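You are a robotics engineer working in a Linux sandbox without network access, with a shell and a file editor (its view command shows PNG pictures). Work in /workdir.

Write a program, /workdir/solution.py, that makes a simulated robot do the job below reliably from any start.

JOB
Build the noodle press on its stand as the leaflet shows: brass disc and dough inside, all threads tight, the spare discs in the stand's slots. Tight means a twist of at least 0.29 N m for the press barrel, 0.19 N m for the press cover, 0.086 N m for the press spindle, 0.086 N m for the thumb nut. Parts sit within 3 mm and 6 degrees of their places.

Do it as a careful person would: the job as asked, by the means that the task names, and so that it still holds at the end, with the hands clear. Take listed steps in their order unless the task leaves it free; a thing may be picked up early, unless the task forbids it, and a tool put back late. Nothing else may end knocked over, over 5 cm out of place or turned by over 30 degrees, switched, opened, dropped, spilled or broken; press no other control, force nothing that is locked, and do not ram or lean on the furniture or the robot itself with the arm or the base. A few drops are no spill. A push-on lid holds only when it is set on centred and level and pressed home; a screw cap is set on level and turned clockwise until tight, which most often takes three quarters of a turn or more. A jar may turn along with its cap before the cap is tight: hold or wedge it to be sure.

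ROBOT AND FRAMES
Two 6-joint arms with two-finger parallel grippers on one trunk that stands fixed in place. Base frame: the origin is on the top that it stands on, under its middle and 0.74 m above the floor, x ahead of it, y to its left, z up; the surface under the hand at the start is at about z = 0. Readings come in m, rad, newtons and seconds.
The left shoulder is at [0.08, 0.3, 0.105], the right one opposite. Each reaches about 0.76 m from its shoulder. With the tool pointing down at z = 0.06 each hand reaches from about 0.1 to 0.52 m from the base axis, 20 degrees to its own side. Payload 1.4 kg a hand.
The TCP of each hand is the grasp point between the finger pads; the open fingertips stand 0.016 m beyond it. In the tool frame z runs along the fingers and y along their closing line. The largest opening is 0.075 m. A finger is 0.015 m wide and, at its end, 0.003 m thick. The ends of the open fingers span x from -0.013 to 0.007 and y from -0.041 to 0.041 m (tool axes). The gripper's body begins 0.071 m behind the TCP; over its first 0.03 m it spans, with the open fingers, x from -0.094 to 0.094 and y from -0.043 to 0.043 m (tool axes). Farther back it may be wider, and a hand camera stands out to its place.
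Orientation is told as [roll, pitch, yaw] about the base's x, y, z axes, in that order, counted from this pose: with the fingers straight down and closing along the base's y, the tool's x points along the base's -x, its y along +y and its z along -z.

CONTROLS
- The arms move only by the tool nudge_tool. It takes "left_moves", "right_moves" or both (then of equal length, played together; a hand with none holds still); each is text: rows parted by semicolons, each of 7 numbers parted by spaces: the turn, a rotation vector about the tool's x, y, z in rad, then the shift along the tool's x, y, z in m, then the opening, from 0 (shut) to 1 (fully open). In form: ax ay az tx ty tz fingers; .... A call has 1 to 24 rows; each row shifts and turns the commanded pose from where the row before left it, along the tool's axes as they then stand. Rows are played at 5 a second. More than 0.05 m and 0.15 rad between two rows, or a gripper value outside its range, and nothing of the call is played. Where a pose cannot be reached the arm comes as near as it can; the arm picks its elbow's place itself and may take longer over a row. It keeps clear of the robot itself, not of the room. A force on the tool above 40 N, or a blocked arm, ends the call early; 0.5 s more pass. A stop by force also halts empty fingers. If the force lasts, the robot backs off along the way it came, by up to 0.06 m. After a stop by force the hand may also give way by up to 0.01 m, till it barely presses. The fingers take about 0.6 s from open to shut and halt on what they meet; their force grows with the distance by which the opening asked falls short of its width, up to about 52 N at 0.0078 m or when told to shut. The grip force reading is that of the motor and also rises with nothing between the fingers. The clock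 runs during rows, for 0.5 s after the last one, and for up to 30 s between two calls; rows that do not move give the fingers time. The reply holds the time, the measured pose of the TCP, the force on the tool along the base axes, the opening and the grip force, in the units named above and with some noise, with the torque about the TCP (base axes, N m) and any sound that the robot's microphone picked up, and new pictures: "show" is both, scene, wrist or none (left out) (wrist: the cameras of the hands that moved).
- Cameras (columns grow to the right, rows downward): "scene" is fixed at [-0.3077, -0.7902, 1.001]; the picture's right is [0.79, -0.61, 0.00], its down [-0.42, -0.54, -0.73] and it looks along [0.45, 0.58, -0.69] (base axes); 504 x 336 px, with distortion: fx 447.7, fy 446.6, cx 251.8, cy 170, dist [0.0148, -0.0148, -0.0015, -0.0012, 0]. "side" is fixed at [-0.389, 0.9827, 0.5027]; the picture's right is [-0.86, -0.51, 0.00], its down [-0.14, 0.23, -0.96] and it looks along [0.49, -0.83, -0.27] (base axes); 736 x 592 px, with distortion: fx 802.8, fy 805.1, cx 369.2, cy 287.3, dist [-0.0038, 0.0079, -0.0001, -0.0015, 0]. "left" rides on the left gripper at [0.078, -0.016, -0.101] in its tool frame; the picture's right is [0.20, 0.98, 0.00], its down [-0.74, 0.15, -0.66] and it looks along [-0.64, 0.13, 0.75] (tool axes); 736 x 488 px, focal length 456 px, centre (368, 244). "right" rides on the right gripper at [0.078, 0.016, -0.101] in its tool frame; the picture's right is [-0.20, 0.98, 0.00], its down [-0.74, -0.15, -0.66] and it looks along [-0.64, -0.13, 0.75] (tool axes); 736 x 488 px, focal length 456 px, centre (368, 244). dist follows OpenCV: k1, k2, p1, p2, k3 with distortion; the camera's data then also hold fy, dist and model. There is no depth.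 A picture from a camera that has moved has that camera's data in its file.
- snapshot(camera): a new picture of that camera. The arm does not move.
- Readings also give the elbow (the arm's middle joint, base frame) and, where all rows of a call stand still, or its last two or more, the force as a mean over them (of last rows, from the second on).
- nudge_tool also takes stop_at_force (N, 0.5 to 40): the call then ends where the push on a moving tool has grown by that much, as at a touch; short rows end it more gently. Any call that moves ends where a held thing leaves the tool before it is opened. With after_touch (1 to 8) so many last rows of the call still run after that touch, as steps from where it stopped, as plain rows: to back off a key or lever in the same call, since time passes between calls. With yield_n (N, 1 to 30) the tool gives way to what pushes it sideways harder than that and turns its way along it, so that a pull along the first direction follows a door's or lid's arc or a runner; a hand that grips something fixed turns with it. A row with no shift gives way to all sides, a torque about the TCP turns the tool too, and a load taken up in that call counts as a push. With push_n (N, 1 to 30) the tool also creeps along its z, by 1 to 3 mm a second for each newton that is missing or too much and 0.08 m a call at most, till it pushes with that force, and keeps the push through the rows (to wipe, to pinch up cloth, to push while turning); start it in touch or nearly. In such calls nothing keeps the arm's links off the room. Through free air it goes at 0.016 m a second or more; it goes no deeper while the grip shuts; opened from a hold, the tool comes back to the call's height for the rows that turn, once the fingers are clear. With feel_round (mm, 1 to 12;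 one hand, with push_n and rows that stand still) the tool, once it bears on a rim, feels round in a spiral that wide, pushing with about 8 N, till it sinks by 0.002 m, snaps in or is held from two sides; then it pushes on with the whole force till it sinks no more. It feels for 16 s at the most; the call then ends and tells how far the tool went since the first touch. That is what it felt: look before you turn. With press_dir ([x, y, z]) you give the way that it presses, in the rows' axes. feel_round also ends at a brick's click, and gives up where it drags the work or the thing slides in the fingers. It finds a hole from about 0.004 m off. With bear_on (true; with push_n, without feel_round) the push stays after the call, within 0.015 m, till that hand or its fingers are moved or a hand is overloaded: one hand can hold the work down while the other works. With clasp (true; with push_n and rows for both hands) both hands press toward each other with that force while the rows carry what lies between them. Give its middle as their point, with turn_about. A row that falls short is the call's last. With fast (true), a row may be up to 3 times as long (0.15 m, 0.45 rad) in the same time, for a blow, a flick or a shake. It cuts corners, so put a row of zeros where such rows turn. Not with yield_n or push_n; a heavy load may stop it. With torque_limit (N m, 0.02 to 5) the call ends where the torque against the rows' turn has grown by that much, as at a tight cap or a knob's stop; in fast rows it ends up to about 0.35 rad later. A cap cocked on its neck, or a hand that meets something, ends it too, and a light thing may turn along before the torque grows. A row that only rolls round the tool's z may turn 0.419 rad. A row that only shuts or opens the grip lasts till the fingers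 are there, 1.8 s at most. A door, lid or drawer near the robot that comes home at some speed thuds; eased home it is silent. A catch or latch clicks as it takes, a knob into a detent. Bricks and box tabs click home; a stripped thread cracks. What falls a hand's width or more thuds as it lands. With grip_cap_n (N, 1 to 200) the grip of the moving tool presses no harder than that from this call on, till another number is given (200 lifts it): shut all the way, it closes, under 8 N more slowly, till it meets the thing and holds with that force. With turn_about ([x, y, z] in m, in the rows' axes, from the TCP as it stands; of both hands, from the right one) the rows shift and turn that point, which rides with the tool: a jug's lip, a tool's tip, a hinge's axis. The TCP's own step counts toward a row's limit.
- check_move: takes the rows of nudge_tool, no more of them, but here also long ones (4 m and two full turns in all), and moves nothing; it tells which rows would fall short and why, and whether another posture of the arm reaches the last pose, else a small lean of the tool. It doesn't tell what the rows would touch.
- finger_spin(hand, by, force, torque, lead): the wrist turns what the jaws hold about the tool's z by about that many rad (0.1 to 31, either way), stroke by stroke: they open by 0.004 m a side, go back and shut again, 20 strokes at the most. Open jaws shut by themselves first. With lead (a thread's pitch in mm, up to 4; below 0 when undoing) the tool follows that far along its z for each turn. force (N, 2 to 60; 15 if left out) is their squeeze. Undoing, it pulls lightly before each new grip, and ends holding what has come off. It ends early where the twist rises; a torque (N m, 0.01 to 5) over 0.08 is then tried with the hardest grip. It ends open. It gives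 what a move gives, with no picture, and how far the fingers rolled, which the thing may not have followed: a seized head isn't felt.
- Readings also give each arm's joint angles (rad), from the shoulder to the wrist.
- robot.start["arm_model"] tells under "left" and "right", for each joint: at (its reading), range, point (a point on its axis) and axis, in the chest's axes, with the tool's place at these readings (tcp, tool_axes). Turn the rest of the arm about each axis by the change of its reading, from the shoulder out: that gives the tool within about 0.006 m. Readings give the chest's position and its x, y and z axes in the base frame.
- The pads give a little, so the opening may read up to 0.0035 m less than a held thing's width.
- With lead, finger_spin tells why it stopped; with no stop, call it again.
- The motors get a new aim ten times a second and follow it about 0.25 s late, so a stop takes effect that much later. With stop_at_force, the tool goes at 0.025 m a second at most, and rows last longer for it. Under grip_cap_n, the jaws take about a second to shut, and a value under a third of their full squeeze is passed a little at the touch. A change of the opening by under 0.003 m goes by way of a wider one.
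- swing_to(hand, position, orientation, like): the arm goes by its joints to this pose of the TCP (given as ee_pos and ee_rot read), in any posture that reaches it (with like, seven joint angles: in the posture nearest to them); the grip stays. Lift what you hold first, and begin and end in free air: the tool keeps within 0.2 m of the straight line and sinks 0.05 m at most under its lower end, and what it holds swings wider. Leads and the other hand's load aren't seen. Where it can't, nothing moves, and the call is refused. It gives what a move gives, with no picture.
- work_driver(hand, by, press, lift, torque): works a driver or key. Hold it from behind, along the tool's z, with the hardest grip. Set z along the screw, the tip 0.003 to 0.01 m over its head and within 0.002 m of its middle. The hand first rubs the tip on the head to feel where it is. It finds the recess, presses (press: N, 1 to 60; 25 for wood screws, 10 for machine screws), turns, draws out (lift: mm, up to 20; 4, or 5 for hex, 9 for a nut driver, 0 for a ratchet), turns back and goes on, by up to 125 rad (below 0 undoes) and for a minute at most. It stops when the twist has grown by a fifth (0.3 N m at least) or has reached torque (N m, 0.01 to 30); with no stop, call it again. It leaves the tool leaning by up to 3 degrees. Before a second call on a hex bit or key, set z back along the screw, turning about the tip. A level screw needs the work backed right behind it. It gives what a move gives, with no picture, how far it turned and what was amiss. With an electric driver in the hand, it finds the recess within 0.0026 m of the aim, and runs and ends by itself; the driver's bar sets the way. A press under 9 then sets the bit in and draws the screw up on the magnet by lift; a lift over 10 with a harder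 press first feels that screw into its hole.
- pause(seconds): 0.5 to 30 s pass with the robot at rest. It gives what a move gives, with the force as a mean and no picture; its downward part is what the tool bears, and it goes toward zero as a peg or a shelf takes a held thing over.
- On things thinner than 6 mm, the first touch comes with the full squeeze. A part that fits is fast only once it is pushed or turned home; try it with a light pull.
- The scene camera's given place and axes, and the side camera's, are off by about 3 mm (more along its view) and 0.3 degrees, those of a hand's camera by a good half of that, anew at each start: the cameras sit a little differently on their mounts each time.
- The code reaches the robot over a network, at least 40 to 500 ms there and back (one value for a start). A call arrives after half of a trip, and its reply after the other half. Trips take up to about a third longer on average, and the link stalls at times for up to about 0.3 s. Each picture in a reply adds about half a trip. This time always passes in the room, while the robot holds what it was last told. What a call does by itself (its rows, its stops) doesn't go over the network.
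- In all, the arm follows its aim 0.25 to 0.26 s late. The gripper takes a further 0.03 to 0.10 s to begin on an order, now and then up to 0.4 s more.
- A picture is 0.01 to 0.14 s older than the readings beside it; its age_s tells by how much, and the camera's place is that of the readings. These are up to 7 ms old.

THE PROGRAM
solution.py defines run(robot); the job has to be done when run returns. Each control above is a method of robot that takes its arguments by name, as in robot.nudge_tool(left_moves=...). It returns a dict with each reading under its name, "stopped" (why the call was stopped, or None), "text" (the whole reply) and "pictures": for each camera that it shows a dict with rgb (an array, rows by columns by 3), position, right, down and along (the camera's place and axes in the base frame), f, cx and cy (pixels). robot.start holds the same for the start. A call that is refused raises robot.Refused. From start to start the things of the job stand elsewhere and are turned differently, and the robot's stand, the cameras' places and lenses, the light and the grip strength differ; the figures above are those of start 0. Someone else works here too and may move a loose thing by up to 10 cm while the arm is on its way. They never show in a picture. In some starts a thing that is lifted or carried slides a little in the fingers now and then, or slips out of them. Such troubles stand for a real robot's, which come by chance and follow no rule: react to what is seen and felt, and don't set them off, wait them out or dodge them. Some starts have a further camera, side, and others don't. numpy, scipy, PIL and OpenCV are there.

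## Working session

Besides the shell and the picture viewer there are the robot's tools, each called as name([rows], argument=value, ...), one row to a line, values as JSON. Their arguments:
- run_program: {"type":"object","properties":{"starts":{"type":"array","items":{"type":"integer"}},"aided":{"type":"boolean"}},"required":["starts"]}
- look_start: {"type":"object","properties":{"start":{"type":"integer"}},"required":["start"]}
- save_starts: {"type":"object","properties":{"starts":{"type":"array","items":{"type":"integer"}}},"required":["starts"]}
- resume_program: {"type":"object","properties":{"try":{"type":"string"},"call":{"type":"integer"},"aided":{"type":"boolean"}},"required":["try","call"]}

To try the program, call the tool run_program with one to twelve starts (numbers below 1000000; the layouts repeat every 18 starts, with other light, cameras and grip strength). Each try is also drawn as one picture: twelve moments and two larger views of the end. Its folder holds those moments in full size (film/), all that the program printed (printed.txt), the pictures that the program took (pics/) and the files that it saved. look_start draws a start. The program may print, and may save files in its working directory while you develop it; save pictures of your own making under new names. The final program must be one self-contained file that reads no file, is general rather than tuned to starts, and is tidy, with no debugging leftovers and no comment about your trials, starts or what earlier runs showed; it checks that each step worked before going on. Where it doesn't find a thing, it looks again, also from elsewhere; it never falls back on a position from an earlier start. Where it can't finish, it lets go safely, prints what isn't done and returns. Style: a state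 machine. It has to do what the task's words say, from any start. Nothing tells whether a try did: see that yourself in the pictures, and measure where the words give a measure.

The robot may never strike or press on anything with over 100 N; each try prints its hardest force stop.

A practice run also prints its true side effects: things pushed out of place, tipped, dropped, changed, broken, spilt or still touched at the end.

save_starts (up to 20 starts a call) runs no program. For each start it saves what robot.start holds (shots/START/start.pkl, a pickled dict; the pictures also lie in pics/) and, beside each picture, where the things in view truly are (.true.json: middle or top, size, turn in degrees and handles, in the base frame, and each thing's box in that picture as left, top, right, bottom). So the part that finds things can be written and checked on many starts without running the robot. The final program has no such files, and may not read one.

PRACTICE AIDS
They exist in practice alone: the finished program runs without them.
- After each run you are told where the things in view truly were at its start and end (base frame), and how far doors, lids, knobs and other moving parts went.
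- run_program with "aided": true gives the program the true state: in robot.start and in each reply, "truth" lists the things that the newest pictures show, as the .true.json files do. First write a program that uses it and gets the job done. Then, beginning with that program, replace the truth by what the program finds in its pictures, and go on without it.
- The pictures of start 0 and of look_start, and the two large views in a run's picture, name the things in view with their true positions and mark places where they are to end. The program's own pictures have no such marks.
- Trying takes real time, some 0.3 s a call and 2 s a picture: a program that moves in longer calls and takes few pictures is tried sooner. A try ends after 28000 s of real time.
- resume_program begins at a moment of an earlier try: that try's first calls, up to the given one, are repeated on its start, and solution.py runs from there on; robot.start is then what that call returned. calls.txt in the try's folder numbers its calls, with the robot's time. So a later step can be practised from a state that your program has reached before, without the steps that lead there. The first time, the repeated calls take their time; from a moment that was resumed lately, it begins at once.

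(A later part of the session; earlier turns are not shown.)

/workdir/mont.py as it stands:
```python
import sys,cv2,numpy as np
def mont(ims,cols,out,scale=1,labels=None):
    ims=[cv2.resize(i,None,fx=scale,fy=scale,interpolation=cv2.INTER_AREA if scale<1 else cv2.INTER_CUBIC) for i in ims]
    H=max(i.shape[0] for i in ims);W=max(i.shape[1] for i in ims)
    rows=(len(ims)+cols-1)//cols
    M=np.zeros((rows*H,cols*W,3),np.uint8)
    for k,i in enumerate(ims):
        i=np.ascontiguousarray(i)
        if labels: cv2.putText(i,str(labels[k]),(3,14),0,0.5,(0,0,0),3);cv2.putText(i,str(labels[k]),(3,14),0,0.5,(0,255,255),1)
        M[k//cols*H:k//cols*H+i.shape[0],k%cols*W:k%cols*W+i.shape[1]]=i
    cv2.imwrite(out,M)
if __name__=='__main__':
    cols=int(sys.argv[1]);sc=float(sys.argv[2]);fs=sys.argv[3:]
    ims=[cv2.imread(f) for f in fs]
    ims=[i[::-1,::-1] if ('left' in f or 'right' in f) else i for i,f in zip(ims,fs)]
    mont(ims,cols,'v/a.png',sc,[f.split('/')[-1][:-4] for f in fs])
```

```bash
cd /workdir && cat src/45_room.py src/50_arm.py src/55_hand.py
```

```text
# ---------------------------------------------------------------------------------------------
# What stands where, and the room that an arm takes up
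# ---------------------------------------------------------------------------------------------

class Room:
    def __init__(self, board):
        self.board, self.stand = board, board @ STAND_ON_BOARD
        self.places = {}
        self.mounted = []

    def thing(self, name):
        return KINDS[name].shape, self.places[name]

    def middle(self, name):
        return apply(self.places[name], KINDS[name].middle)

    def landmarks(self):
        return [(BOARD, self.board), (STAND, self.stand)]

    def parts(self, without=()):
        return [self.thing(name) for name in self.places if name not in without]

    def things(self, without=()):
        return self.landmarks() + self.parts(without)

    def obstacles(self, without=()):
        return self.things(without) + [(TABLE, np.eye(4)), (POLE, np.eye(4)), (PLATTER, self.board),
                                       (LEAFLET, self.board @ LEAFLET_ON_BOARD)]


# Balls (x, y, z, radius) in the tool frame that cover a shut finger, and the rest of a right hand.
FINGER_BALLS = MM * np.array([
    [5, 1.5, 14.5, 1.5], [-6.5, 1.5, 14.5, 1.5], [5, 2.2, 5, 2.5], [4.5, 3, -5, 3.3],
    [4, 4, -15, 4.5], [2, 7, -28, 7.5], [0, 10, -42, 11], [-2, 13, -57, 16], [-13, 2, 6, 2.5],
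    [-20, 3, -4, 3.3], [-7, 3, -4, 3.3], [-28, 4, -15, 4.5], [-11, 4, -15, 4.5], [-38, 6, -28, 7],
    [-18, 7, -30, 8], [-52, 8, -42, 9], [-26, 10, -43, 11], [-70, 11, -53, 13], [-88, 12, -61, 15],
    [-25, 13, -59, 15], [-48, 13, -59, 15]])
HAND_BALLS = MM * np.array(
    [[x, y, -80, 17] for x in (-10, -44, -78) for y in (-32, 0, 32)]
    + [[10, 8, -118, 12], [35, 11, -116, 12], [60, 14, -113, 12], [86, 17, -110, 23],
       [-44, 0, -105, 38], [-80, 0, -100, 19], [-44, 0, -140, 37], [-44, 0, -175, 39]])
# The arm's balls: the two wrist motors, the forearm, and last the upper arm and the foot.
LINK_RADII = MM * np.array([44, 44, 42, 50, 60, 62, 48, 44, 44, 50, 52])
UPRIGHT_LINKS = 5


def ball_gaps(centres, radii, other_centres, other_radii):
    apart = norm(centres[..., :, None, :] - other_centres[..., None, :, :], axis=-1)
    return (apart - radii[:, None] - other_radii).min((-1, -2))


# ---------------------------------------------------------------------------------------------
# One arm: moving it exactly in spite of its soft joints, and looking through its camera
# ---------------------------------------------------------------------------------------------

STIFFNESS = np.array([80.0, 80, 80, 10, 10, 10])
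FRICTION_LAG = np.array([7, 13.5, 12.5, 10.3, 6.3, 6.3]) * 1e-3
SHAKE = FRICTION_LAG * [1, 1, -1, 1, -1, 1]
FULL_OPENING = 0.075
ROWS_PER_CALL = 24


class Setback(Exception):
    """A step did not go as planned."""


def eased(count):
    """Fractions of a way, one for each row, that start and stop gently."""
    rows = np.arange(count) + 0.5
    speed = np.minimum(np.minimum(rows + 0.5, count - rows) / 2, 1)
    return np.cumsum(speed) / speed.sum()


class Arm:
    def __init__(self, robot, hand):
        self.robot, self.hand, self.reply = robot, hand, robot.start
        self.calibration = Calibration(hand)
        self.command = self.reading
        self.aim = self.angles
        self.opening, self.grip_cap = FULL_OPENING, 200
        self.stated_mount = inv(self.reading) @ camera_pose(robot.start["pictures"][hand])
        self.mount = self.stated_mount

    @property
    def reading(self):
        rotation = Rotation.from_euler("xyz", self.reply[self.hand + "_ee_rot"]).as_matrix()
        return pose(self.reply[self.hand + "_ee_pos"], rotation @ FINGERS_DOWN)

    @property
    def angles(self):
        return joints(self.hand, self.reading)

    @property
    def lag(self):
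        return joints(self.hand, self.command) - self.angles

    @property
    def lean(self):
        return np.clip(self.lag / 0.004, -1, 1)

    @property
    def tool(self):
        return self.calibration.tool(self.angles, self.lean)

    @property
    def aimed(self):
        return self.calibration.tool(self.aim)

    @property
    def width(self):
        return self.reply[self.hand + "_grip_width"]

    def solve(self, tool):
        angles = self.calibration.angles(tool)
        if self.calibration.margin(angles).min() < 0:
            raise Setback("a pose is out of reach")
        return angles

    def send(self, commands, openings=None, fast=False, **stops):
        """Plays joint commands, one a row. Tells whether one of the given stops cut that short."""
        rows, previous = [], joints(self.hand, self.command)
        longest = np.array([0.048, 0.147]) * (3 if fast else 1)
        for angles, opening in zip(commands, openings or [self.opening] * len(commands)):
            angles = np.clip(angles, JOINT_LOW + 0.004, JOINT_HIGH - 0.004)
            way = twist_between(self.command, chain(self.hand, angles)[0])
            pieces = int((norm(way.reshape(2, 3), axis=1) / longest).max()) + 1
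            for target in chain(self.hand, np.linspace(previous, angles, pieces + 1)[1:])[0]:
                step, self.command = inv(self.command) @ target, target
                numbers = (*rotvec(step), *step[:3, 3], np.clip(opening / FULL_OPENING, 0, 1))
                rows.append(" ".join("%.7f" % number for number in numbers))
            previous, self.opening = angles, opening
        for first in range(0, len(rows), ROWS_PER_CALL):
            moves = {self.hand + "_moves": ";".join(rows[first:first + ROWS_PER_CALL])}
            self.reply = self.robot.nudge_tool(grip_cap_n=self.grip_cap, fast=fast, **stops, **moves)
            why = self.reply["stopped"]
            if why:
                self.command, self.aim = self.reading, self.angles
                if stops and "left the tool" not in why:
                    return True
                raise Setback(why)
            if "out of reach" in self.reply["text"]:
                self.regain_command()
                raise Setback("the %s arm fell short" % self.hand)
        return False

    def regain_command(self):
        """Sets the commanded pose to the present one, where it is only roughly known."""
        self.command, self.aim = self.reading, self.angles
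        self.reply = self.robot.swing_to(hand=self.hand, position=self.reply[self.hand + "_ee_pos"],
                                         orientation=self.reply[self.hand + "_ee_rot"])

    def against_friction(self, path):
        """Commands that lead each moving joint by what its friction holds it back."""
        steps = np.diff([self.aim] + list(path), axis=0)
        self.aim = path[-1]
        return [angles + FRICTION_LAG * np.clip(step / 3e-4, -1, 1)
                for angles, step in zip(path, steps)]

    def shaken(self, rows=8):
        """A dying tremble about the aim, which leaves no joint stuck beside it."""
        sizes = np.linspace(1.7, 0.7, rows) * (-1) ** np.arange(rows)
        return [self.aim + SHAKE * size for size in sizes] + [self.aim]

    def straight(self, start, goal, step_mm):
        """Joint angles along a straight line of the tool."""
        way = twist_between(start, goal)
        count = max(norm(way[:3]) / (step_mm * MM), norm(way[3:]) / 0.1)
        return self.solve(twisted(start, np.outer(eased(int(count + 2)), way), start[:3, 3]))

    def paced(self, corners):
        """Joint angles, a row apart at travelling speed, along straight lines of the joints."""
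        fine = np.vstack([np.linspace(a, b, 8) for a, b in zip(corners, corners[1:])])
        tools = chain(self.hand, fine)[0]
        shifts = norm(np.diff(tools[:, :3, 3], axis=0), axis=1)
        turns = norm(np.diff(tools[:, :3, :3], axis=0), axis=(1, 2)) / np.sqrt(2)
        rows = np.r_[0, np.cumsum(np.maximum(shifts / 0.04, turns / 0.135) + 1e-6)]
        marks = eased(int(rows[-1] + 2.5)) * rows[-1]
        return np.transpose([np.interp(marks, rows, column) for column in fine.T])

    def follow(self, path):
        commands = self.against_friction(path)
        self.send(commands + commands[-1:])

    def move(self, *goals, step_mm=10.0):
        starts = (self.aimed, *goals)
        self.follow(np.vstack([self.straight(a, b, step_mm) for a, b in zip(starts, goals)]))

    def effort(self, force, point, torque=(0, 0, 0)):
        """The lead of the command that makes the tool bear on a point with this force and torque."""
        moment = np.cross(point - self.tool[:3, 3], force) + torque
        return jacobian(self.hand, self.angles).T @ np.r_[force, moment] / STIFFNESS

    def set_fingers(self, opening, cap=None, rows=2):
        self.grip_cap = cap or self.grip_cap
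        self.send([joints(self.hand, self.command)] * rows, [opening] * rows)

    def find_mount(self, pictures):
        """Finds where the camera sits from how the open fingers show in its pictures."""
        views = [View(picture) for picture in pictures]
        for view in views:
            view.camera = self.stated_mount
        wires, offsets = finger_wires(self.hand, self.width), np.arange(-7, 7.1, 0.5) * MM
        moves = np.array([pose(self.stated_mount[:3, :3] @ [a, b, 0])
                          for a in offsets for b in offsets])
        best = moves[rate_moves(views, wires, np.eye(4), moves, 3).argmax()]
        fit = Fit(views, wires, np.eye(4), spread(2, 0.2), (6, 4, 2),
                  pivot=self.stated_mount[:3, 3], start=best)
        self.mount = inv(fit.place) @ self.stated_mount

    def picture(self):
        return self.robot.snapshot(camera=self.hand)["pictures"][self.hand]

    def look(self):
        view = View(self.picture())
        view.camera = self.tool @ self.mount
        mask_fingers(view, self.tool, self.width)
        return view


class Worker(Arm):
    """An arm that knows the room, the other arm and what it holds, and keeps clear of them."""

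    def __init__(self, robot, hand, room):
        super().__init__(robot, hand)
        self.room, self.other = room, None
        self.load, self.held = None, None

    def balls(self, angles, opening=None, loaded=False):
        opening = max(self.opening, self.width) if opening is None else opening
        finger = FINGER_BALLS + [0, opening / 2, 0, 0]
        local = np.vstack([finger, finger * [1, -1, 1, 1], HAND_BALLS * [1, -SIDE[self.hand], 1, 1]])
        if loaded and self.load:
            corners = apply(self.held, KINDS[self.load].corners)
            local = np.vstack([np.c_[corners, np.zeros(len(corners))], local])
        _, points, axes = chain(self.hand, angles + self.calibration.values[:6])
        links = [points[4] + 0.06 * axes[4], *np.linspace(points[3], points[2], 5)[:-1],
                 *np.linspace(points[2], points[1], 5), points[0] * [1, 1, 0.25]]
        centres = apply(self.calibration.tool(angles), local[:, :3])
        return np.concatenate([centres, np.stack(links, -2)], -2), np.r_[local[:, 3], LINK_RADII]

    def gaps(self, angles, opening=None, without=(), beside=(), loaded=False):
        """How far the arm stays from each obstacle, from itself, and from the other arm at each
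        of the joint angles in beside."""
        centres, radii = self.balls(angles, opening, loaded)
        free, free_radii = centres[..., :-UPRIGHT_LINKS, :], radii[:-UPRIGHT_LINKS]
        gaps = [(shape.distance(apply(inv(place), free)) - free_radii).min(-1)
                for shape, place in self.room.obstacles(without)]
        gaps.append(ball_gaps(centres[..., :-len(LINK_RADII), :], radii[:-len(LINK_RADII)],
                              centres[..., -UPRIGHT_LINKS:, :], radii[-UPRIGHT_LINKS:]))
        gaps += [ball_gaps(free, free_radii, *self.other.balls(posture, loaded=True)) - 12 * MM
                 for posture in beside]
        return np.stack(gaps, -1)

    def dislike(self, tools, opening=None, without=(), beside=()):
        """A cost for each tool pose: for joints near their ends and for things near the arm."""
        angles = self.calibration.angles(tools)
        margin = self.calibration.margin(angles)
        cost, able = np.full(margin.shape, np.inf), margin > 0.05
        if able.any():
            gaps = self.gaps(angles[able], opening, without, beside)
            crowding = np.where(gaps > 0, 2 * np.exp(-np.abs(gaps) / (4 * MM)), np.inf).sum(-1)
            cost[able] = (crowding + 3 * np.exp(-margin[able] / 0.08)
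                          + 0.15 * norm(angles[able][:, 4:], axis=-1))
        return cost

    def clear_way(self, path):
        """Whether a path keeps its distance, but for leaving and reaching close quarters."""
        fine = np.vstack([np.linspace(a, b, 2, endpoint=False)
                          for a, b in zip([self.aim, *path], path)] + [path[-1]])
        if self.calibration.margin(path).min() < min(self.calibration.margin(self.aim), 0):
            return False
        gaps = self.gaps(fine, beside=[self.other.aim], loaded=True)
        tips = chain(self.hand, fine)[0][:, :3, 3]
        needed = 25 * MM
        for end in (0, -1):
            away = norm(tips - tips[end], axis=1)[:, None]
            needed = np.minimum(needed, gaps[end] - 0.3 * np.abs(gaps[end]) - MM + 0.15 * away)
        return (gaps > needed).all()

    def travel(self, tool):
        """Goes to a pose by the shortest of some ways, over and round things, that is clear."""
        goal = self.solve(tool)
        rng = np.random.default_rng(0)
        ends = [[angles] + [self.raised(angles, height) for height in (0.04, 0.09, 0.15, 0.22)]
                for angles in (self.aim, goal)]
        detours = [(a, b) for a in ends[0] for b in ends[1]]
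        wander = [0.25, 0.3, 0.25, 0.2, 0.1, 0.2]
        for ways in (detours, [rng.normal(way, wander) for way in detours * 8]):
            paths = [self.paced([self.aim, *way, goal]) for way in ways]
            for path in sorted(paths, key=len):
                if self.clear_way(path):
                    return self.follow(path)
        raise Setback("no clear way for the %s arm" % self.hand)

    def raised(self, angles, height, margin=0.15):
        """The joint angles with the tool so much higher, tipped outward as far as that needs."""
        tool = shifted(self.calibration.tool(angles), height * Z)
        tips = np.outer(np.arange(0, 1.3, 0.02), [np.sin(angles[0]), -np.cos(angles[0]), 0])
        choices = self.calibration.angles(turn_about(tool[:3, 3], tips) @ tool)
        return choices[np.minimum(self.calibration.margin(choices), margin).argmax()]

    def lift(self, height):
        heights = eased(int(height / 0.009 + 2)) * height
        self.follow([self.raised(self.aim, up, min(self.calibration.margin(self.aim), 0.05))
                     for up in heights])

    def viewpoints(self, point, distances, pitches, yaws=(0,)):
        """Tool poses from which the camera sees a point between the fingertips."""
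        eye = self.mount[:3, 3]
        bearing = heading(point - shoulder(self.hand))
        return np.array([pose(point) @ about(Z, bearing + yaw * DEG) @ about(Y, np.pi - pitch * DEG)
                         @ pose(-eye - distance * unit(PAD - eye))
                         for distance in distances for pitch in pitches for yaw in yaws])
```

```bash
cd /workdir && cat src/70_job.py dev/harness.py dev/x3.py dev/x4.py
```

```text
class Step:
    """A part goes onto its parent. Heights in mm over the parent's foot: where it ends, where it
    starts to go in, and where the fingers let it go. torque is the twist that makes it tight."""

    def __init__(self, name, parent, seat, mouth, let_go=None, torque=0.0):
        self.name, self.parent, self.torque, self.kind = name, parent, torque, KINDS[name]
        self.seat, self.mouth = seat * MM, mouth * MM
        self.let_go = self.seat if let_go is None else let_go * MM

    def base(self, room):
        """The part's pose at height zero."""
        if self.name in SPARES:
            return (room.stand @ pose(SLOT_Y[self.name] * MM * Y) @ about(X, np.pi / 2)
                    @ pose(-self.kind.middle))
        return room.places[self.parent] if self.parent else room.stand

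    def targets(self, room, height):
        base = shifted(self.base(room), height * Z)
        return base @ about(Z, np.array([0, np.pi / 2] if self.name == HANDLE else [0]))


STEPS = [
    Step(RING, None, 0, 6.4),
    Step(BRASS, RING, 3.5, 17.5, let_go=18.5),
    Step(BARREL, RING, 5.3, 16, let_go=10.3, torque=0.29),
    Step(DOUGH, BARREL, 0, 85, let_go=52),
    Step(PISTON, BARREL, 56, 85, let_go=66),
    Step(COVER, BARREL, 75, 85, torque=0.19),
    Step(SPINDLE, COVER, 10, 25.7, torque=0.086),
    Step(HANDLE, SPINDLE, 83, 103),
    Step(NUT, SPINDLE, 93, 103, torque=0.086),
    *[Step(name, None, 21, 34) for name in SPARES]]


def jaw(width):
    return min(width + 16 * MM, FULL_OPENING)


def stand_off(tools):
    return shifted(tools @ pose(-0.035 * Z), 0.02 * Z)


def lean_of(place):
    return np.arccos(np.clip(place[2, 2], -1, 1))


class Job:
    def __init__(self, robot, board):
        self.robot, self.room = robot, Room(board)
        self.arms = [Worker(robot, hand, self.room) for hand in SIDE]
        self.arms[0].other, self.arms[1].other = self.arms[::-1]

    def look(self, arm):
        """Takes a picture, and learns from the board in it where the hand truly is."""
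        view, room = arm.look(), self.room
        doubt, pivot = arm.calibration.doubt(arm.angles, arm.lean), arm.tool[:3, 3]
        others, landmarks = room.parts() + self.loads(), Group(room.landmarks())
        if np.sqrt(np.trace(doubt[3:, 3:])) > 0.7 * DEG:
            fit = search([view], landmarks, np.eye(4), 0.6 * doubt, pivot, others, 6, 6000)
        else:
            fit = Fit([view], landmarks, np.eye(4), 2 * doubt, (5, 3, 2), others, pivot)
        seen = inv(fit.place) @ arm.tool
        dbg("cal", arm.hand, fit.score, fit.count, twist_between(arm.tool, seen) / U)
        if fit.score > 0.4 and fit.count > 60:
            arm.calibration.learn(arm.angles, arm.lean, seen, fit.information)
        view.camera = arm.tool @ arm.mount
        return view

    def loads(self):
        return [(KINDS[arm.load].shape, arm.tool @ arm.held) for arm in self.arms if arm.load]

    def watch(self, arm, point, beside):
        distances = np.array([0.26, 0.29, 0.33, 0.38])
        tools = arm.viewpoints(point, distances, (15, 25, 35), (-30, -15, 0, 15, 30))
        arm.opening = FULL_OPENING
        cost = arm.dislike(tools, beside=beside) + np.repeat(8 * distances, 15)
        dbg("watch", cost.min(), cost.argmin())
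        arm.travel(tools[cost.argmin()]) if np.isfinite(cost.min()) else self.rest(arm)

    def rest(self, arm):
        arm.travel(polar(arm.hand, 0.26, -20, 0.2, 25))

    def choose_grasp(self, step):
        kind, place, choices = step.kind, self.room.places[step.name], []
        low, high = (step.targets(self.room, height)[:, None]
                     for height in (step.let_go, step.mouth + 0.02))
        for arm in self.arms:
            for grip, width, cost in kind.grips:
                family, opening = kind.symmetries @ grip, jaw(width)
                taking = (arm.dislike(place @ family, opening)
                          + 0.5 * arm.dislike(stand_off(place @ family), opening))
                giving = (arm.dislike(low @ family, width + 6 * MM, [step.name])
                          + 0.5 * arm.dislike(high @ family, width + 6 * MM, [step.name]))
                choices.append((cost + taking.min() + giving.min(), arm, family[taking.argmin()], width))
        dbg("choices", np.array([c[0] for c in choices]))
        cost, *choice = min(choices, key=lambda choice: choice[0])
        if cost == np.inf:
            raise Setback("no grip")
        return choice

    def refit(self, name, views, shift_mm, turn_deg):
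        room, place = self.room, self.room.places[name]
        fit = search(views, KINDS[name].shape, place, spread(shift_mm, turn_deg),
                     room.middle(name), room.things([name]))
        dbg("refit", name, fit.score, fit.count, twist_between(place, fit.place) / U, fit.place[:3, 3] / MM)
        show("refit", views, [(KINDS[name].shape, fit.place)])
        room.places[name] = fit.place
        return fit

    def pick(self, name, arm, grip, width):
        room = self.room
        arm.opening = jaw(width)
        arm.grip_cap = KINDS[name].squeeze
        arm.travel(stand_off(room.places[name] @ grip))
        views = [self.look(arm)]
        self.refit(name, views, np.array([3, 3, 0.7]), np.array([0.5, 0.5, 2]))
        arm.move(shifted(room.places[name] @ grip, 15 * MM * Z), room.places[name] @ grip)
        views.append(self.look(arm))
        self.refit(name, views[1:], np.array([1.5, 1.5, 1]), np.array([0.5, 0.5, 1]))
        dbg("first at grip", twist_between(room.places[name] @ grip, arm.tool) / U)
        if norm(twist_between(room.places[name] @ grip, arm.tool)[:3]) > 1.5 * MM:
            goal = room.places[name] @ grip @ inv(arm.tool) @ arm.aimed
            arm.move(shifted(goal, 8 * MM * Z), goal, step_mm=5)
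        dbg("at grip", twist_between(room.places[name] @ grip, arm.tool) / U)
        arm.set_fingers(0, rows=4)
        dbg("width", arm.width / MM, arm.reply[arm.hand + "_grasp_force"])
        arm.load, arm.held = name, inv(arm.tool) @ room.places.pop(name)
        arm.lift(0.045 if name == SPINDLE else 0.03)
        self.see_load(arm, self.look(arm))

    def see_load(self, arm, view):
        guess = arm.tool @ arm.held
        fit = search([view], KINDS[arm.load].shape, guess,
                     spread(np.array([1.5, 1, 1.5]), np.array([1, 2, 1]), arm.tool), apply(arm.tool, PAD))
        held = inv(arm.tool) @ fit.place
        dbg("in hand", fit.score, fit.count, twist_between(arm.held, held, PAD) / U, "width", arm.width / MM)
        show("held", [view], [(KINDS[arm.load].shape, fit.place)])
        arm.held = held

    def sight(self, arm, step):
        """Where the held part is, measured from its parent in the pictures of both hands."""
        room = self.room
        views = [self.look(arm), self.look(arm.other)]
        self.see_load(arm, views[0])
        parent = room.thing(step.parent) if step.parent else (STAND, room.stand)
        mouth = shifted(step.base(room), step.mouth * Z)[:3, 3]
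        for view in views:
            fit = Fit([view], *parent, spread(1.2, 0.2), (6, 4, 2),
                      self.loads() + [t for t in room.things() if t[1] is not parent[1]], mouth)
            dbg("  parent", fit.score, fit.count, twist_between(parent[1], fit.place, mouth) / U)
            view.camera = parent[1] @ inv(fit.place) @ view.camera
        guess = arm.tool @ arm.held
        fit = Fit(views, step.kind.shape, guess, spread(1.5, 1), (6, 4, 2), room.things())
        dbg("  sight", fit.score, fit.count, twist_between(guess, fit.place) / U,
            "off", (fit.place[:3, 3] - step.base(room)[:3, 3]) / MM, fit.place[:2, 2] / DEG)
        show("sight", views, [(step.kind.shape, fit.place), parent])
        return fit.place

    def aim(self, arm, step):
        room, kind = self.room, step.kind
        bases = (step.targets(room, 0)[:, None] @ kind.symmetries).reshape(-1, 4, 4)
        low, high = (shifted(bases, height * Z) @ inv(arm.held) for height in (step.let_go + 2 * MM, step.mouth + 0.02))
        cost = arm.dislike(low, arm.width + 6 * MM) + 0.5 * arm.dislike(high)
        dbg("aim cost", cost.min())
        base = bases[cost.argmin()]
        self.watch(arm.other, base[:3, 3] + step.mouth * Z, [arm.aim, *arm.solve(np.array([low, high])[:, cost.argmin()])])
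        arm.travel(high[cost.argmin()])
        self.see_load(arm, self.look(arm))
        wanted = shifted(base, (step.mouth + 4 * MM) * Z)
        held = inv(arm.aimed) @ arm.tool @ arm.held
        for _ in range(3):
            arm.move(shifted(wanted @ inv(held), 10 * MM * Z), wanted @ inv(held), step_mm=4)
            seen = self.sight(arm, step)
            held = inv(arm.aimed) @ seen
            if norm((seen - wanted)[:2, 3]) < 0.7 * MM:
                break
        return base, held

    def insert(self, arm, step, base, held):
        actual = inv(arm.tool) @ arm.aimed @ held
        def report(tag):
            p = arm.tool @ actual
            dbg(tag, (p - base)[:3, 3] / MM, p[:2, 2] / DEG, "lag", arm.lag * 1e3)
        bottom = max(step.let_go - 3 * MM, step.mouth - 9 * MM)
        arm.move(shifted(base, bottom * Z) @ inv(held), step_mm=2)
        report("down %.1f" % (bottom / MM))
        if step.name != BRASS:
            arm.send(arm.shaken())
            report("shaken")
        if bottom > step.let_go - 2.9 * MM and (arm.tool @ actual - base)[2, 3] < bottom + 4 * MM:
            arm.move(shifted(base, (step.let_go - 3 * MM) * Z) @ inv(held), step_mm=3)
            report("down %.1f" % (step.let_go / MM - 3))
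            arm.send(arm.shaken())
            report("shaken")

    def release(self, arm, step, base):
        arm.move(arm.tool)
        arm.set_fingers(min(arm.width + 10 * MM, FULL_OPENING), rows=3)
        arm.load = None
        self.room.places[step.name] = shifted(base, (step.let_go if step.torque else step.seat) * Z)
        self.room.mounted.append(step.name)
        arm.lift(0.035)
        views = [self.look(arm), self.look(arm.other)]
        self.refit(step.name, views, np.array([1, 1, 3]), 1)

    def choose_stroke(self, name):
        """The arm, the grip, its width and the angle of the widest stroke that turns a part."""
        kind, choices = KINDS[name], []
        yaws = np.arange(0, -720, -10) * DEG
        for arm in self.arms:
            for grip, width, cost in kind.grips:
                family = about(Z, yaws[:36]) @ grip
                costs = np.tile(arm.dislike(pose(self.room.places[name][:3, 3]) @ family, width + 10 * MM), 2)
                for steps in range(4, 16):
                    worst = np.array([costs[i:i + steps + 1].max() for i in range(36)])
                    choices.append((cost + worst.min() + 20 / steps, arm, family[worst.argmin()],
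                                    width, -yaws[steps]))
        cost, *choice = min(choices, key=lambda choice: choice[0])
        dbg("stroke", cost, choice[0].hand, "pitch", np.arccos(-choice[1][2, 2]) / DEG, choice[3] / DEG)
        return choice

    def stroke(self, arm, start, centre, angle, sink, **stops):
        """Turns the tool clockwise about an upright axis."""
        twist = np.r_[-sink * Z, -angle * Z]
        path = arm.solve(twisted(start, np.outer(eased(int(angle / 0.14 + 2.5)), twist), centre))
        return arm.send(arm.against_friction(path), **stops)


def polar(hand, reach, bearing, height, pitch, yaw=0):
    """A tool pose told from the arm's foot; bearing and yaw count outward, in degrees."""
    return (pose(shoulder(hand) * [1, 1, 0]) @ about(Z, SIDE[hand] * bearing * DEG)
            @ pose([reach, 0, height]) @ about(Z, SIDE[hand] * yaw * DEG)
            @ about(Y, np.pi - pitch * DEG))


# ---- development harness ----
import pickle,base64,zlib,traceback,time,os
np.set_printoptions(precision=2,suppress=True,linewidth=200)
U=np.array([MM]*3+[DEG]*3)
class Proxy:
    def __init__(s,r,n=0): s.r=r;s.start=r.start;s.Refused=r.Refused;s.n=n;s.t=r.start.get('time',0);s.truth={};s.note(r.start)
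    def note(s,x):
        s.t=x.get('time',s.t)
        for t in x.get('truth') or []:
            o=s.truth.get(t['name']); s.truth[t['name']]=t
            if o and t['name'] not in BUSY and 'pakoda' not in t['name'] and norm(np.subtract(o['centre'],t['centre']))>0.0035: dbg('  !! MOVED',t['name'],o['centre'],t['centre'],t['yaw'],t['tilt'])
    def __getattr__(s,k):
        f=getattr(s.r,k)
        def g(**a):
            x=f(**a);s.n+=1;s.note(x);s.last=x
            for line in x.get('text','').split('\n'):
                if any(w in line.lower() for w in('sound','heard','stopp','short','reach','clear of')): dbg('  !!',line[:300])
            return x
        return g
P_=None;BUSY=set();LOG=[];SHOWN=[0]
def dbg(*a):
    LOG.append('%4d %5.0f '%(P_.n,P_.t)+' '.join('%.2f'%x if isinstance(x,(float,np.floating)) else str(x) for x in a))
    open('log.txt','a').write(LOG[-1]+'\n')
def show(tag,views,items,size=None):
    ims=[]
    sh,pl=items[0]; pts=apply(pl,sh.rows[:,:3]); c=(pts.max(0)+pts.min(0))/2; rad=size or max(norm(pts-c,axis=1).max()*1.5,0.035)
    for v in views[-3:]:
        r=rad*v.focal[0]/norm(c-v.eye); sc=160/r; u=v.project(c)
        M=np.array([[sc,0,160-sc*u[0]],[0,sc,160-sc*u[1]]]); im=cv2.warpAffine(np.ascontiguousarray(v.rgb[:,:,::-1]),M,(320,320),flags=cv2.INTER_CUBIC)
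        for k,(s,p) in enumerate(items):
            q,_=v.contour(s,p); q=q[v.sees(q,items[:k]+items[k+1:])]
            for w in v.project(q)*sc+M[:,2]: cv2.circle(im,(int(round(w[0])),int(round(w[1]))),1,[(0,255,0),(255,0,255),(255,255,0)][k%3],-1)
        im=np.ascontiguousarray(im[::-1,::-1]); cv2.putText(im,'%d %s'%(P_.n,tag),(3,14),0,0.5,(0,0,255),1); ims.append(im)
    SHOWN[0]+=1; cv2.imwrite('d%04d_%03d_%s.jpg'%(P_.n,SHOWN[0],tag),np.hstack(ims))
def checkpoint(job,tag,extra=None):
    job.robot=None
    for a in job.arms: a.robot=None; a.reply={k:v for k,v in a.reply.items() if k!='pictures'}
    def flat(o): return {k:v for k,v in o.__dict__.items() if k not in('room','other','arms','calibration','robot','views','arm','step','eyes')}
    st=dict(n=P_.n,job=flat(job),room=flat(job.room),arms=[(flat(a),flat(a.calibration)) for a in job.arms],extra=extra,truth=P_.truth)
    open('state_%d.pkl'%P_.n,'wb').write(pickle.dumps(st)); dbg('CHECKPOINT',tag)
    job.robot=P_
    for a in job.arms: a.robot=P_
def restore(blob):
    st=pickle.loads(zlib.decompress(base64.b64decode(blob)))
    def mk(c,d): o=c.__new__(c); o.__dict__.update(d); return o
    job=mk(Job,st['job']); job.room=mk(Room,{'stand':st['room']['board']@STAND_ON_BOARD,**st['room']}); job.robot=P_; job.arms=[]; P_.n=st['n']; P_.truth={**st['truth'],**P_.truth}
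    for a,c in st['arms']:
        a=mk(Worker,a); a.calibration=mk(Calibration,c); a.room=job.room; a.robot=P_; job.arms.append(a)
    job.arms[0].other,job.arms[1].other=job.arms[::-1]
    return job,st['extra']
def true_place(name):
    t=P_.truth[name]; k=KINDS[name]
    r=about(X,np.pi/2) if name in SPARES else about(Z,(t['yaw']+(30 if name==RING else 0))*DEG)
    return pose(t['centre'])@r@pose(-k.middle)
def tell(*names):
    for n in names:
        t=P_.truth.get(n)
        if t: dbg('  TRUTH',n,np.array(t['centre'])*1e3,'yaw',t['yaw'],'tilt',t['tilt'],np.array(t['foot_top_z'])*1e3)
def run(robot):
    global P_
    P_=Proxy(robot); t0=time.time()
    try: main(P_)
    except Exception: dbg(traceback.format_exc())
    dbg('real',time.time()-t0,'cpu',time.process_time()); print('\n'.join(LOG[-2:])[-250:])
def begin(robot):
    board=pose(np.array(robot.truth['brass disc']['centre'])*[1,1,0]-[0.01,0.165,0])
    job=Job(robot,board)
    for n in KINDS:
        if n in robot.truth: job.room.places[n]=true_place(n)
    for arm in job.arms:
        arm.move(shifted(arm.tool,[0,0,0.015])); arm.move(polar(arm.hand,0.3,0,0.18,15)); arm.regain_command()
        arm.find_mount([robot.start['pictures'][arm.hand],arm.picture()])
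    for arm in job.arms:
        arm.opening=0
        for a in [(0.22,-35,0.165,0,0),(0.2,-60,0.165,0,0),(0.33,-45,0.16,25,0),(0.33,-65,0.14,0,60),(0.35,-20,0.17,15,-60),(0.26,-20,0.2,25,0)]:
            arm.follow(arm.paced([arm.aim,arm.solve(polar(arm.hand,*a))])); job.look(arm)
    return job
def fetch(job,step):
    for n in KINDS:
        if n not in job.room.mounted: job.room.places[n]=true_place(n)
    arm,grip,width=job.choose_grasp(step); dbg('==',step.name,arm.hand)
    job.rest(arm.other)
    arm.opening=jaw(width); arm.travel(stand_off(job.room.places[step.name]@grip)); P_.snapshot(camera=arm.hand)
    if norm(true_place(step.name)[:3,3]-job.room.places[step.name][:3,3])>0.005: dbg('MOVED'); return fetch(job,step)
    BUSY.add(step.name); job.pick(step.name,arm,grip,width)
    return arm
def main(robot):
    job=begin(robot); checkpoint(job,'surveyed')
    for i,step in enumerate(STEPS[:3]):
        arm=fetch(job,step)
        base,held=job.aim(arm,step); checkpoint(job,'aimed',(i,arm.hand,base,held))
        job.insert(arm,step,base,held); job.sight(arm,step); tell(step.name)
        if step.torque: checkpoint(job,'inserted',(i,arm.hand,base,held)); return
        job.release(arm,step,base); tell(step.name); checkpoint(job,'released')
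def screw(job,step,arm,base,held,squeeze,target,strokes=40):
    name=step.name; c=base[:3,3]; room=job.room
    def rep(tag):
        t=P_.truth[name]; dbg(tag,'T',arm.reply[arm.hand+'_torque'][2],'Fz',arm.reply[arm.hand+'_wrist_force'][2],'j6 %.0f'%(arm.lag[5]*1e3),'w',arm.width/MM,arm.reply[arm.hand+'_grasp_force'],'yaw',t['yaw'],np.array(t['foot_top_z'])*1e3,t['tilt'],[P_.truth[n]['yaw'] for n in ('press stand',step.parent)])
    job.release(arm,step,base); rep('released'); c=room.places[name][:3,3].copy(); c[2]=P_.truth[name]['foot_top_z'][0]; room.places[name]=pose(c)
    a2,grip,width,ang=job.choose_stroke(name)
    if a2 is not arm: job.rest(arm)
    arm=a2; pl=pose(c); arm.opening=width+10*MM
    job.watch(arm.other,c,[arm.aim,*arm.solve(turn_about(c,np.outer(np.linspace(0,-ang,7),Z))@pl@grip),arm.raised(arm.solve(pl@grip),0.04)])
    arm.travel(arm.calibration.tool(arm.raised(arm.solve(pl@grip),0.04))); arm.move(pl@grip)
    show('screw',[a.look() for a in job.arms],[room.thing(name)])
    for i in range(strokes):
        arm.set_fingers(0,squeeze,rows=1)
        stop=job.stroke(arm,pl@grip,c,ang,1.5*MM,torque_limit=0.1); rep('stroke')
        if stop:
            checkpoint(job,'snug',(STEPS.index(step),arm.hand,base,held))
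        pl=pose([c[0],c[1],P_.truth[name]['foot_top_z'][0]]); room.places[name]=pl
        arm.set_fingers(width+10*MM,rows=1)
        done=-twist_between(pl@grip,arm.aimed)[5]
        arm.send(arm.against_friction(arm.solve(twisted(pl@grip,np.outer(1-eased(int(abs(done)/.28+2.5)),np.r_[0,0,0,-done*Z]),c))),fast=True)
        if stop:
            arm.set_fingers(0,45,rows=1); t0=arm.tool; tight=False
            for k in range(1,16):
                arm.aim=arm.solve(turn_about(c,-k*2*DEG*Z)@t0); arm.send([arm.aim+arm.effort(-(8 if step.torque>0.1 else 1)*Z,c)]); rep('more %.1f'%(k*2))
                tq=arm.reply[arm.hand+'_torque'][2]; tight|=tq>step.torque+0.1
                if tq>target: break
            arm.move(arm.tool); arm.set_fingers(width+10*MM,rows=1)
            if tight: break
            arm.move(pl@grip)
    arm.lift(0.04)
    room.places[name]=pl@about(Z,P_.truth[name]['yaw']*DEG)
    job.refit(name,[job.look(a) for a in job.arms],np.array([1,1,1]),1); tell(name,step.parent)
def steps(job,first):
    for i,step in list(enumerate(STEPS))[first:]:
        BUSY.clear(); arm=fetch(job,step)
        base,held=job.aim(arm,step); checkpoint(job,'aimed',(i,arm.hand,base,held))
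        job.insert(arm,step,base,held); tell(step.name)
        if step.torque: screw(job,step,arm,base,held,{BARREL:14,COVER:12}.get(step.name,22),{BARREL:.6,COVER:.55}.get(step.name,.3))
        else: job.release(arm,step,base); tell(step.name)
        checkpoint(job,'done',(i+1,))
        if abs(P_.truth[step.name]['centre'][0]-base[0,3])>0.01: dbg('LOST'); return
def main(robot):
    if 'STATE' in globals(): job,e=restore(STATE); steps(job,e[0])
    else: steps(begin(robot),0)
```

```bash
cd /workdir && ls runs | tail -8 && for s in 1 13; do echo == $s; grep -v "cal \|parent" runs/017_start$s/log.txt | cut -c1-170 | tail -60; done
```

```text
014_start29
014_start49
015_start1
016_start1
017_start1
017_start10
017_start11
017_start13
== 1
 171   278 refit dough roll 0.49 102 [-0.99 -0.19  0.44 -0.17  0.68  0.72] [421.56 392.34   0.68]
 171   278 first at grip [-2.6   4.3  -0.3   0.73 -0.73 -0.07]
 172   281 at grip [ 0.68 -0.86 -0.44 -0.12 -0.04 -0.09]
 173   284 width 30.00 5.80
 175   285 in hand 0.30 70 [ 0.61  2.4  -1.71 -0.58  3.7   0.53] width 30.00
 175   285 aim cost 1.43
 175   285 watch 2.20 13
 178   291 in hand 0.32 71 [ 0.13  0.39 -0.25  0.54  0.91 -0.68] width 30.00
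 181   294 in hand 0.31 72 [-0.02  0.02  0.09 -0.03 -0.19 -0.18] width 30.00
 181   294   sight 0.30 174 [ 3.36 -2.58 -1.55 -1.01 -1.87 -0.07] off [ 4.98  0.39 90.36] [-2.1   1.05]
 184   297 in hand 0.29 72 [-0.13  0.01  0.14  0.09 -0.05 -0.13] width 30.00
 184   297   sight 0.29 175 [ 3.36 -2.27 -1.44 -0.93 -1.72 -0.02] off [ 0.44  0.58 88.11] [0.04 0.2 ]
 187   300 in hand 0.30 72 [ 0.1   0.03 -0.2  -0.06 -0.   -0.1 ] width 30.00
 187   300   sight 0.30 174 [ 3.82 -2.74 -1.44 -1.32 -2.26 -0.05] off [ 0.11  0.15 88.38] [-0.6   0.78]
 187   300 CHECKPOINT aimed
 188   303 down 76.0 [-0.5  -0.37 73.99] [ 0.13 -0.24] lag [  4.38  18.21 -10.19  -5.29 -12.1   -1.2 ]
 189   306 shaken [-0.85  0.14 72.39] [ 0.55 -0.42] lag [  5.72  -1.29 -18.86  -1.22 -15.63  -5.15]
 190   308 down 49.0 [ 0.63  0.18 52.19] [-0.23  0.12] lag [  3.52   6.07   2.22 -14.17 -15.84  -4.9 ]
 191   311 shaken [ 0.73  0.58 52.02] [0.   0.26] lag [  1.12   7.61  -8.16  -6.02 -10.45  -4.59]
 191   311   TRUTH dough roll [378.  72. 124.] yaw -103.00 tilt 3 [ 95. 152.]
 196   315 refit dough roll 0.00 0 [-0.42  0.12 -4.47 -0.01 -0.03 -0.  ] [378.87  73.72  38.88]
 196   315   TRUTH dough roll [379.  74.  71.] yaw -108.00 tilt 0 [43. 99.]
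 196   315 CHECKPOINT done
 196   315 choices [ inf 4.46  inf  inf  inf 2.56 2.13 2.44 2.83 5.25  inf  inf  inf  inf  inf  inf  inf  inf 5.12  inf  inf  inf  inf  inf 1.76 1.82 1.92  inf  inf  inf 
 196   315 == piston right
 201   322 refit piston 0.72 171 [-2.64 -0.45 -2.24  0.2   0.44 -0.45] [151.36 199.55  -2.24]
 203   326 refit piston 0.46 173 [ 0.46 -0.93 -0.91 -0.5   0.18 -0.34] [151.82 198.63  -3.15]
 203   326 first at grip [-1.78  5.37 -1.92  1.58 -0.09  0.79]
 204   328 at grip [-3.37 -3.99  4.53 -0.72  0.27  0.36]
 205   331 width 11.80 17.40
 206   332   !! right hand out of reach, approached as far as the arm can: row 4 (row 4: the arm would meet the other arm; short by 0.006 m and 0.0 rad)
 207   333 Traceback (most recent call last):
  File "solution.py", line 1283, in run
    try: main(P_)
         ~~~~^^^^
  File "solution.py", line 1359, in main
    else: steps(begin(robot),0)
          ~~~~~^^^^^^^^^^^^^^^^
  File "solution.py", line 1350, in steps
    BUSY.clear(); arm=fetch(job,step)
                      ~~~~~^^^^^^^^^^
  File "solution.py", line 1306, in fetch
    BUSY.add(step.name); job.pick(step.name,arm,grip,width)
                         ~~~~~~~~^^^^^^^^^^^^^^^^^^^^^^^^^^
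  File "solution.py", line 1114, in pick
    arm.lift(0.045 if name == SPINDLE else 0.03)
    ~~~~~~~~^^^^^^^^^^^^^^^^^^^^^^^^^^^^^^^^^^^^
  File "solution.py", line 975, in lift
    self.follow([self.raised(self.aim, up, min(self.calibration.margin(self.aim), 0.05))
    ~~~~~~~~~~~^^^^^^^^^^^^^^^^^^^^^^^^^^^^^^^^^^^^^^^^^^^^^^^^^^^^^^^^^^^^^^^^^^^^^^^^^
                 for up in heights])
                 ^^^^^^^^^^^^^^^^^^^
  File "solution.py", line 853, in follow
    self.send(commands + commands[-1:])
    ~~~~~~~~~^^^^^^^^^^^^^^^^^^^^^^^^^^
  File "solution.py", line 814, in send
    raise Setback("the %s arm fell short" % self.hand)
<run_path>.Setback: the right arm fell short

 207   333 real 415.95 cpu 22.07
== 13
  52    84   sight 0.49 493 [ 0.55  0.48  0.11 -0.59  0.26  0.22] off [0.48 0.   9.67] [-0.22  0.07]
  52    84 CHECKPOINT aimed
  53    88 down -2.6 [-0.08  0.18  1.67] [-0.01  0.25] lag [  1.87  -0.01   4.05 -17.72  -2.03  -3.37]
  54    90 shaken [0.78 0.56 1.19] [0.04 0.39] lag [  0.31  -5.33 -10.    -4.23   1.43  -0.84]
  55    92 down -3.0 [ 1.24 -0.01  1.37] [-0.17  0.43] lag [  0.76  -4.55   3.39 -13.38   0.39   0.41]
  56    95 shaken [0.68 0.17 1.27] [-0.1   0.29] lag [ 1.31 -6.07 -6.81 -6.45 -0.14  0.05]
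  56    95   TRUTH six-sided ring [380. -75.  48.] yaw -90.00 tilt 0 [40. 56.]
  61   100 refit six-sided ring 0.49 448 [ 0.15  0.37 -0.29 -0.29  0.07  0.06] [380.15 -74.63  37.71]
  61   100   TRUTH six-sided ring [380. -75.  46.] yaw -90.00 tilt 0 [38. 54.]
  61   100 CHECKPOINT done
  61   100 choices [ inf  inf  inf 2.44 4.12  inf 2.47 2.29]
  61   100 == brass disc right
  66   109 refit brass disc 0.74 116 [ 1.12 -0.6   0.36  0.32  0.01 -0.09] [351.12  64.4   20.36]
  68   113 refit brass disc 0.77 116 [-1.11 -0.49 -0.42 -0.19  0.25 -0.09] [350.01  63.91  19.94]
  68   113 first at grip [ 1.28 -0.88 -0.89  0.1  -0.15 -0.04]
  69   116 at grip [ 0.    0.02  0.09  0.02  0.03 -0.28]
  70   118 width 45.30 14.20
  72   120 in hand 0.76 85 [-0.56  0.39 -0.15 -0.18 -0.1  -0.08] width 45.30
  72   120 aim cost inf
  72   120 watch 3.09 57
  75   128 in hand 0.69 85 [-0.06 -0.03  0.17  0.01 -0.03 -0.12] width 45.30
  78   131 in hand 0.72 83 [ 0.46  0.16 -0.75 -0.15  0.3   0.16] width 45.30
  78   131   sight 0.48 204 [-0.12  0.95 -0.15 -0.21 -0.19 -0.02] off [ 0.19 -1.   21.95] [0.18 0.73]
  81   135 in hand 0.74 85 [-0.18 -0.09  0.3   0.15 -0.18  0.04] width 45.30
  81   135   sight 0.50 204 [ 0.12  0.72 -0.2  -0.38 -0.16 -0.03] off [ 0.11  0.28 21.73] [-0.11  0.38]
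  81   135 CHECKPOINT aimed
  82   139 down 15.5 [-0.64  1.28 21.46] [-0.34  0.1 ] lag [ -2.62  21.76  21.84 -25.34  12.15   4.89]
  82   139   TRUTH brass disc [380. -74.  60.] yaw -60.00 tilt 0 [59. 61.]
  87   144 refit brass disc 0.55 75 [ 0.36 -0.85  0.9  -0.15 -1.15 -0.15] [380.52 -75.48  42.11]
  87   144   TRUTH brass disc [381. -75.  42.] yaw -60.00 tilt 0 [41. 43.]
  87   144 CHECKPOINT done
  87   144 choices [1.63 1.73  inf  inf  inf  inf 0.77 0.6  0.73 0.83 0.94 1.14 1.85  inf 2.53 1.69  inf 1.16 0.47 0.48 0.56 0.61 0.67 0.74 0.83  inf]
  87   144 == press barrel right
  92   154 refit press barrel 0.58 246 [ 0.14 -0.87  1.37  0.3   0.12 -0.62] [155.14  79.13   1.87]
  93   157   !! MOVED piston [0.227, 0.151, 0.024] [0.25, 0.104, 0.024] -63.00 0
  94   157 refit press barrel 0.61 278 [-0.59  0.47 -0.51  0.08  0.01  0.23] [154.55  79.6    1.35]
  94   157 first at grip [ 0.57 -1.07 -1.7  -0.47 -0.01 -0.22]
  95   160 at grip [ 1.55 -0.89 -0.6   0.03  0.07 -0.39]
  96   163 width 46.60 42.80
  98   165 in hand 0.63 202 [-0.29 -1.44  0.23 -0.03 -0.06 -0.22] width 46.60
  98   165 aim cost 0.09
  98   165 watch 3.04 40
  99   169 Traceback (most recent call last):
  File "solution.py", line 1283, in run
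    try: main(P_)
         ~~~~^^^^
  File "solution.py", line 1359, in main
    else: steps(begin(robot),0)
          ~~~~~^^^^^^^^^^^^^^^^
  File "solution.py", line 1351, in steps
    base,held=job.aim(arm,step); checkpoint(job,'aimed',(i,arm.hand,base,held))
              ~~~~~~~^^^^^^^^^^
  File "solution.py", line 1153, in aim
    arm.travel(high[cost.argmin()])
    ~~~~~~~~~~^^^^^^^^^^^^^^^^^^^^^
  File "solution.py", line 964, in travel
    raise Setback("no clear way for the %s arm" % self.hand)
<run_path>.Setback: no clear way for the right arm

  99   169 real 173.23 cpu 16.44
```

```bash
cd /workdir && cat dev/fake.py dev/lib.py dm.py; grep -h "MOVED" runs/017_start*/log.txt | cut -c1-200 | head -20
```

```text
# kinematic stand-in for the robot, to catch plain errors before a run
import sys,os,pickle,numpy as np
sys.path.insert(0,'/workdir'); os.chdir('/workdir'); import tools_truth
s=int(sys.argv[1]); st=pickle.load(open(f'shots/{s}/start.pkl','rb')); st['truth']=tools_truth.truth(s)
import solution as S
os.system('rm -rf /tmp/fake; mkdir /tmp/fake'); os.chdir('/tmp/fake')
class R:
    Refused=KeyError; start=st
    def __init__(s):
        s.T={h:S.pose(st[h+'_ee_pos'],S.Rotation.from_euler('xyz',st[h+'_ee_rot']).as_matrix()@S.FINGERS_DOWN) for h in S.SIDE}; s.w={h:.075 for h in S.SIDE}; s.t=0
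    def rep(s):
        r=dict(st,text='',stopped=None,time=s.t)
        for h in S.SIDE: r[h+'_ee_pos']=s.T[h][:3,3]; r[h+'_ee_rot']=S.Rotation.from_matrix(s.T[h][:3,:3]@S.FINGERS_DOWN).as_euler('xyz'); r[h+'_grip_width']=s.w[h]
        return r
    def nudge_tool(s,**a):
        for h in S.SIDE:
            for row in a.get(h+'_moves','').split(';'):
                if row: x=np.array(row.split(),float); s.T[h]=s.T[h]@S.pose(x[3:6],S.rot(x[:3])); s.w[h]=x[6]*.075 if x[6] else max(s.w[h]-0.016*(s.__dict__.get(h,1)>0),0); s.__dict__[h]=x[6]; s.t+=.2
        s.t+=.8; return s.rep()
    def swing_to(s,**a): return s.rep()
    def snapshot(s,camera):
        p=dict(st['pictures'][camera]); p['rgb']=p['rgb']*0+128; s.t+=.4; return dict(pictures={camera:p},text='')
S.run(R())
import glob,os,pickle,sys
sys.path.insert(0,'/workdir')
for _f in sorted(glob.glob('/workdir/src/[0-9]*.py')):
    exec(compile(open(_f).read(),_f,'exec'))
from mont import mont
np.set_printoptions(precision=2,suppress=True,linewidth=170)
def draw(view,items,scale=1,others=(),im=None,crop=None):
    if im is None: im=cv2.resize(view.rgb[:,:,::-1].copy(),None,fx=scale,fy=scale,interpolation=cv2.INTER_CUBIC)
    cols=[(0,255,0),(255,0,255),(255,255,0),(0,0,255),(255,0,0)]
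    for k,(sh,pl) in enumerate(items):
        p,n=view.contour(sh,pl); p=p[view.sees(p,others)]
        for u in (view.project(p)+0.5)*scale-0.5: cv2.circle(im,(int(round(u[0])),int(round(u[1]))),0 if scale<1.5 else 1,cols[k%5],-1)
    if crop is not None:
        c=((view.project(np.array(crop[0]))+0.5)*scale).astype(int); w,h=int(crop[1]*scale),int(crop[2]*scale)
        im=cv2.getRectSubPix(im,(w|1,h|1),(float(c[0]),float(c[1])))
    return np.ascontiguousarray(im[::-1,::-1])
import b as _b
def load(run,tags=None):
    log,_=pickle.load(open(f'/workdir/runs/{run}/log.pkl','rb')); mount={};out=[]
    for l in log:
        h=l['hand']
        if h not in SIDE: continue
        v=View(l['pic']); g=l['read'][h+'_grip_width']
        if h not in mount:
            Ms=[inv(pose(k['read'][h+'_ee_pos'],_b.rpy2R(k['read'][h+'_ee_rot'])))@camera_pose(k['pic']) for k in log if k['hand']==h]
            M=np.median(Ms,0);M[:3,:3]=Rotation.from_matrix(M[:3,:3]).as_matrix(); c=v.camera;v.camera=M; W=finger_wires(h,g)
            mv=np.array([pose(M[:3,:3]@[a*MM,c_*MM,0]) for a in np.arange(-6,6.1,.5) for c_ in np.arange(-6,6.1,.5)])
            f=Fit([v],W,np.eye(4),spread(2,0.2),(6,4,2),pivot=M[:3,3],start=mv[rate_moves([v],W,np.eye(4),mv,3).argmax()]); mount[h]=(M,inv(f.place)@M); v.camera=c
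        if tags and l['tag'] not in tags: continue
        v.read=v.camera@inv(mount[h][0]); v.mount=mount[h][1]; v.camera=v.read@v.mount; v.hand=h; v.l=l; mask_fingers(v,v.read,g); out.append(v)
    return out
# dm.py run pattern [cols] [scale]: montage of debug crops
import sys,glob,cv2,re
from mont import mont
fs=[f for r in sys.argv[1].split(',') for f in sorted(glob.glob(f'runs/{r}/d*.jpg')) if re.search(sys.argv[2],f.split('/')[-1])]
ims=[]
for f in fs:
    im=cv2.imread(f); ims+=[im[:,k:k+320] for k in range(0,im.shape[1],320)]
print(len(ims)); mont(ims[-36:],int(sys.argv[3]) if len(sys.argv)>3 else 4,'v/a.png',float(sys.argv[4]) if len(sys.argv)>4 else 1)
  93   157   !! MOVED piston [0.227, 0.151, 0.024] [0.25, 0.104, 0.024] -63.00 0
```

```bash
cd /workdir && cat mont.py tools_truth.py; ls runs/017_start1/pics | head -40; python3 -c "
import glob,cv2
from mont import mont
fs=sorted(glob.glob('runs/017_start1/pics/*.png'))
fs=[f for f in fs if 'scene' not in f and 'side' not in f][4:16]
mont([cv2.imread(f)[::-1,::-1].copy() for f in fs],3,'v/a.png',0.7)"
```

```text
import sys,cv2,numpy as np
def mont(ims,cols,out,scale=1,labels=None):
    ims=[cv2.resize(i,None,fx=scale,fy=scale,interpolation=cv2.INTER_AREA if scale<1 else cv2.INTER_CUBIC) for i in ims]
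    H=max(i.shape[0] for i in ims);W=max(i.shape[1] for i in ims)
    rows=(len(ims)+cols-1)//cols
    M=np.zeros((rows*H,cols*W,3),np.uint8)
    for k,i in enumerate(ims):
        i=np.ascontiguousarray(i)
        if labels: cv2.putText(i,str(labels[k]),(3,14),0,0.5,(0,0,0),3);cv2.putText(i,str(labels[k]),(3,14),0,0.5,(0,255,255),1)
        M[k//cols*H:k//cols*H+i.shape[0],k%cols*W:k%cols*W+i.shape[1]]=i
    cv2.imwrite(out,M)
if __name__=='__main__':
    cols=int(sys.argv[1]);sc=float(sys.argv[2]);fs=sys.argv[3:]
    ims=[cv2.imread(f) for f in fs]
    ims=[i[::-1,::-1] if ('left' in f or 'right' in f) else i for i,f in zip(ims,fs)]
    mont(ims,cols,'v/a.png',sc,[f.split('/')[-1][:-4] for f in fs])
import json,glob,pickle
def truth(s):
    T={}
    for f in glob.glob(f'shots/{s}/pics/*.true.json'):
        for t in json.load(open(f))['things']:
            T[(t['name'],tuple(t['centre']))]=t
    return list(T.values())
000_left.json
000_left.png
000_right.json
000_right.png
000_scene.json
000_scene.png
000_side.json
000_side.png
004_left.json
004_left.png
009_right.json
009_right.png
012_left.json
012_left.png
014_left.json
014_left.png
017_left.json
017_left.png
019_left.json
019_left.png
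022_left.json
022_left.png
024_left.json
024_left.png
027_right.json
027_right.png
029_right.json
029_right.png
032_right.json
032_right.png
034_right.json
034_right.png
037_right.json
037_right.png
039_right.json
039_right.png
043_left.json
043_left.png
045_left.json
045_left.png
```

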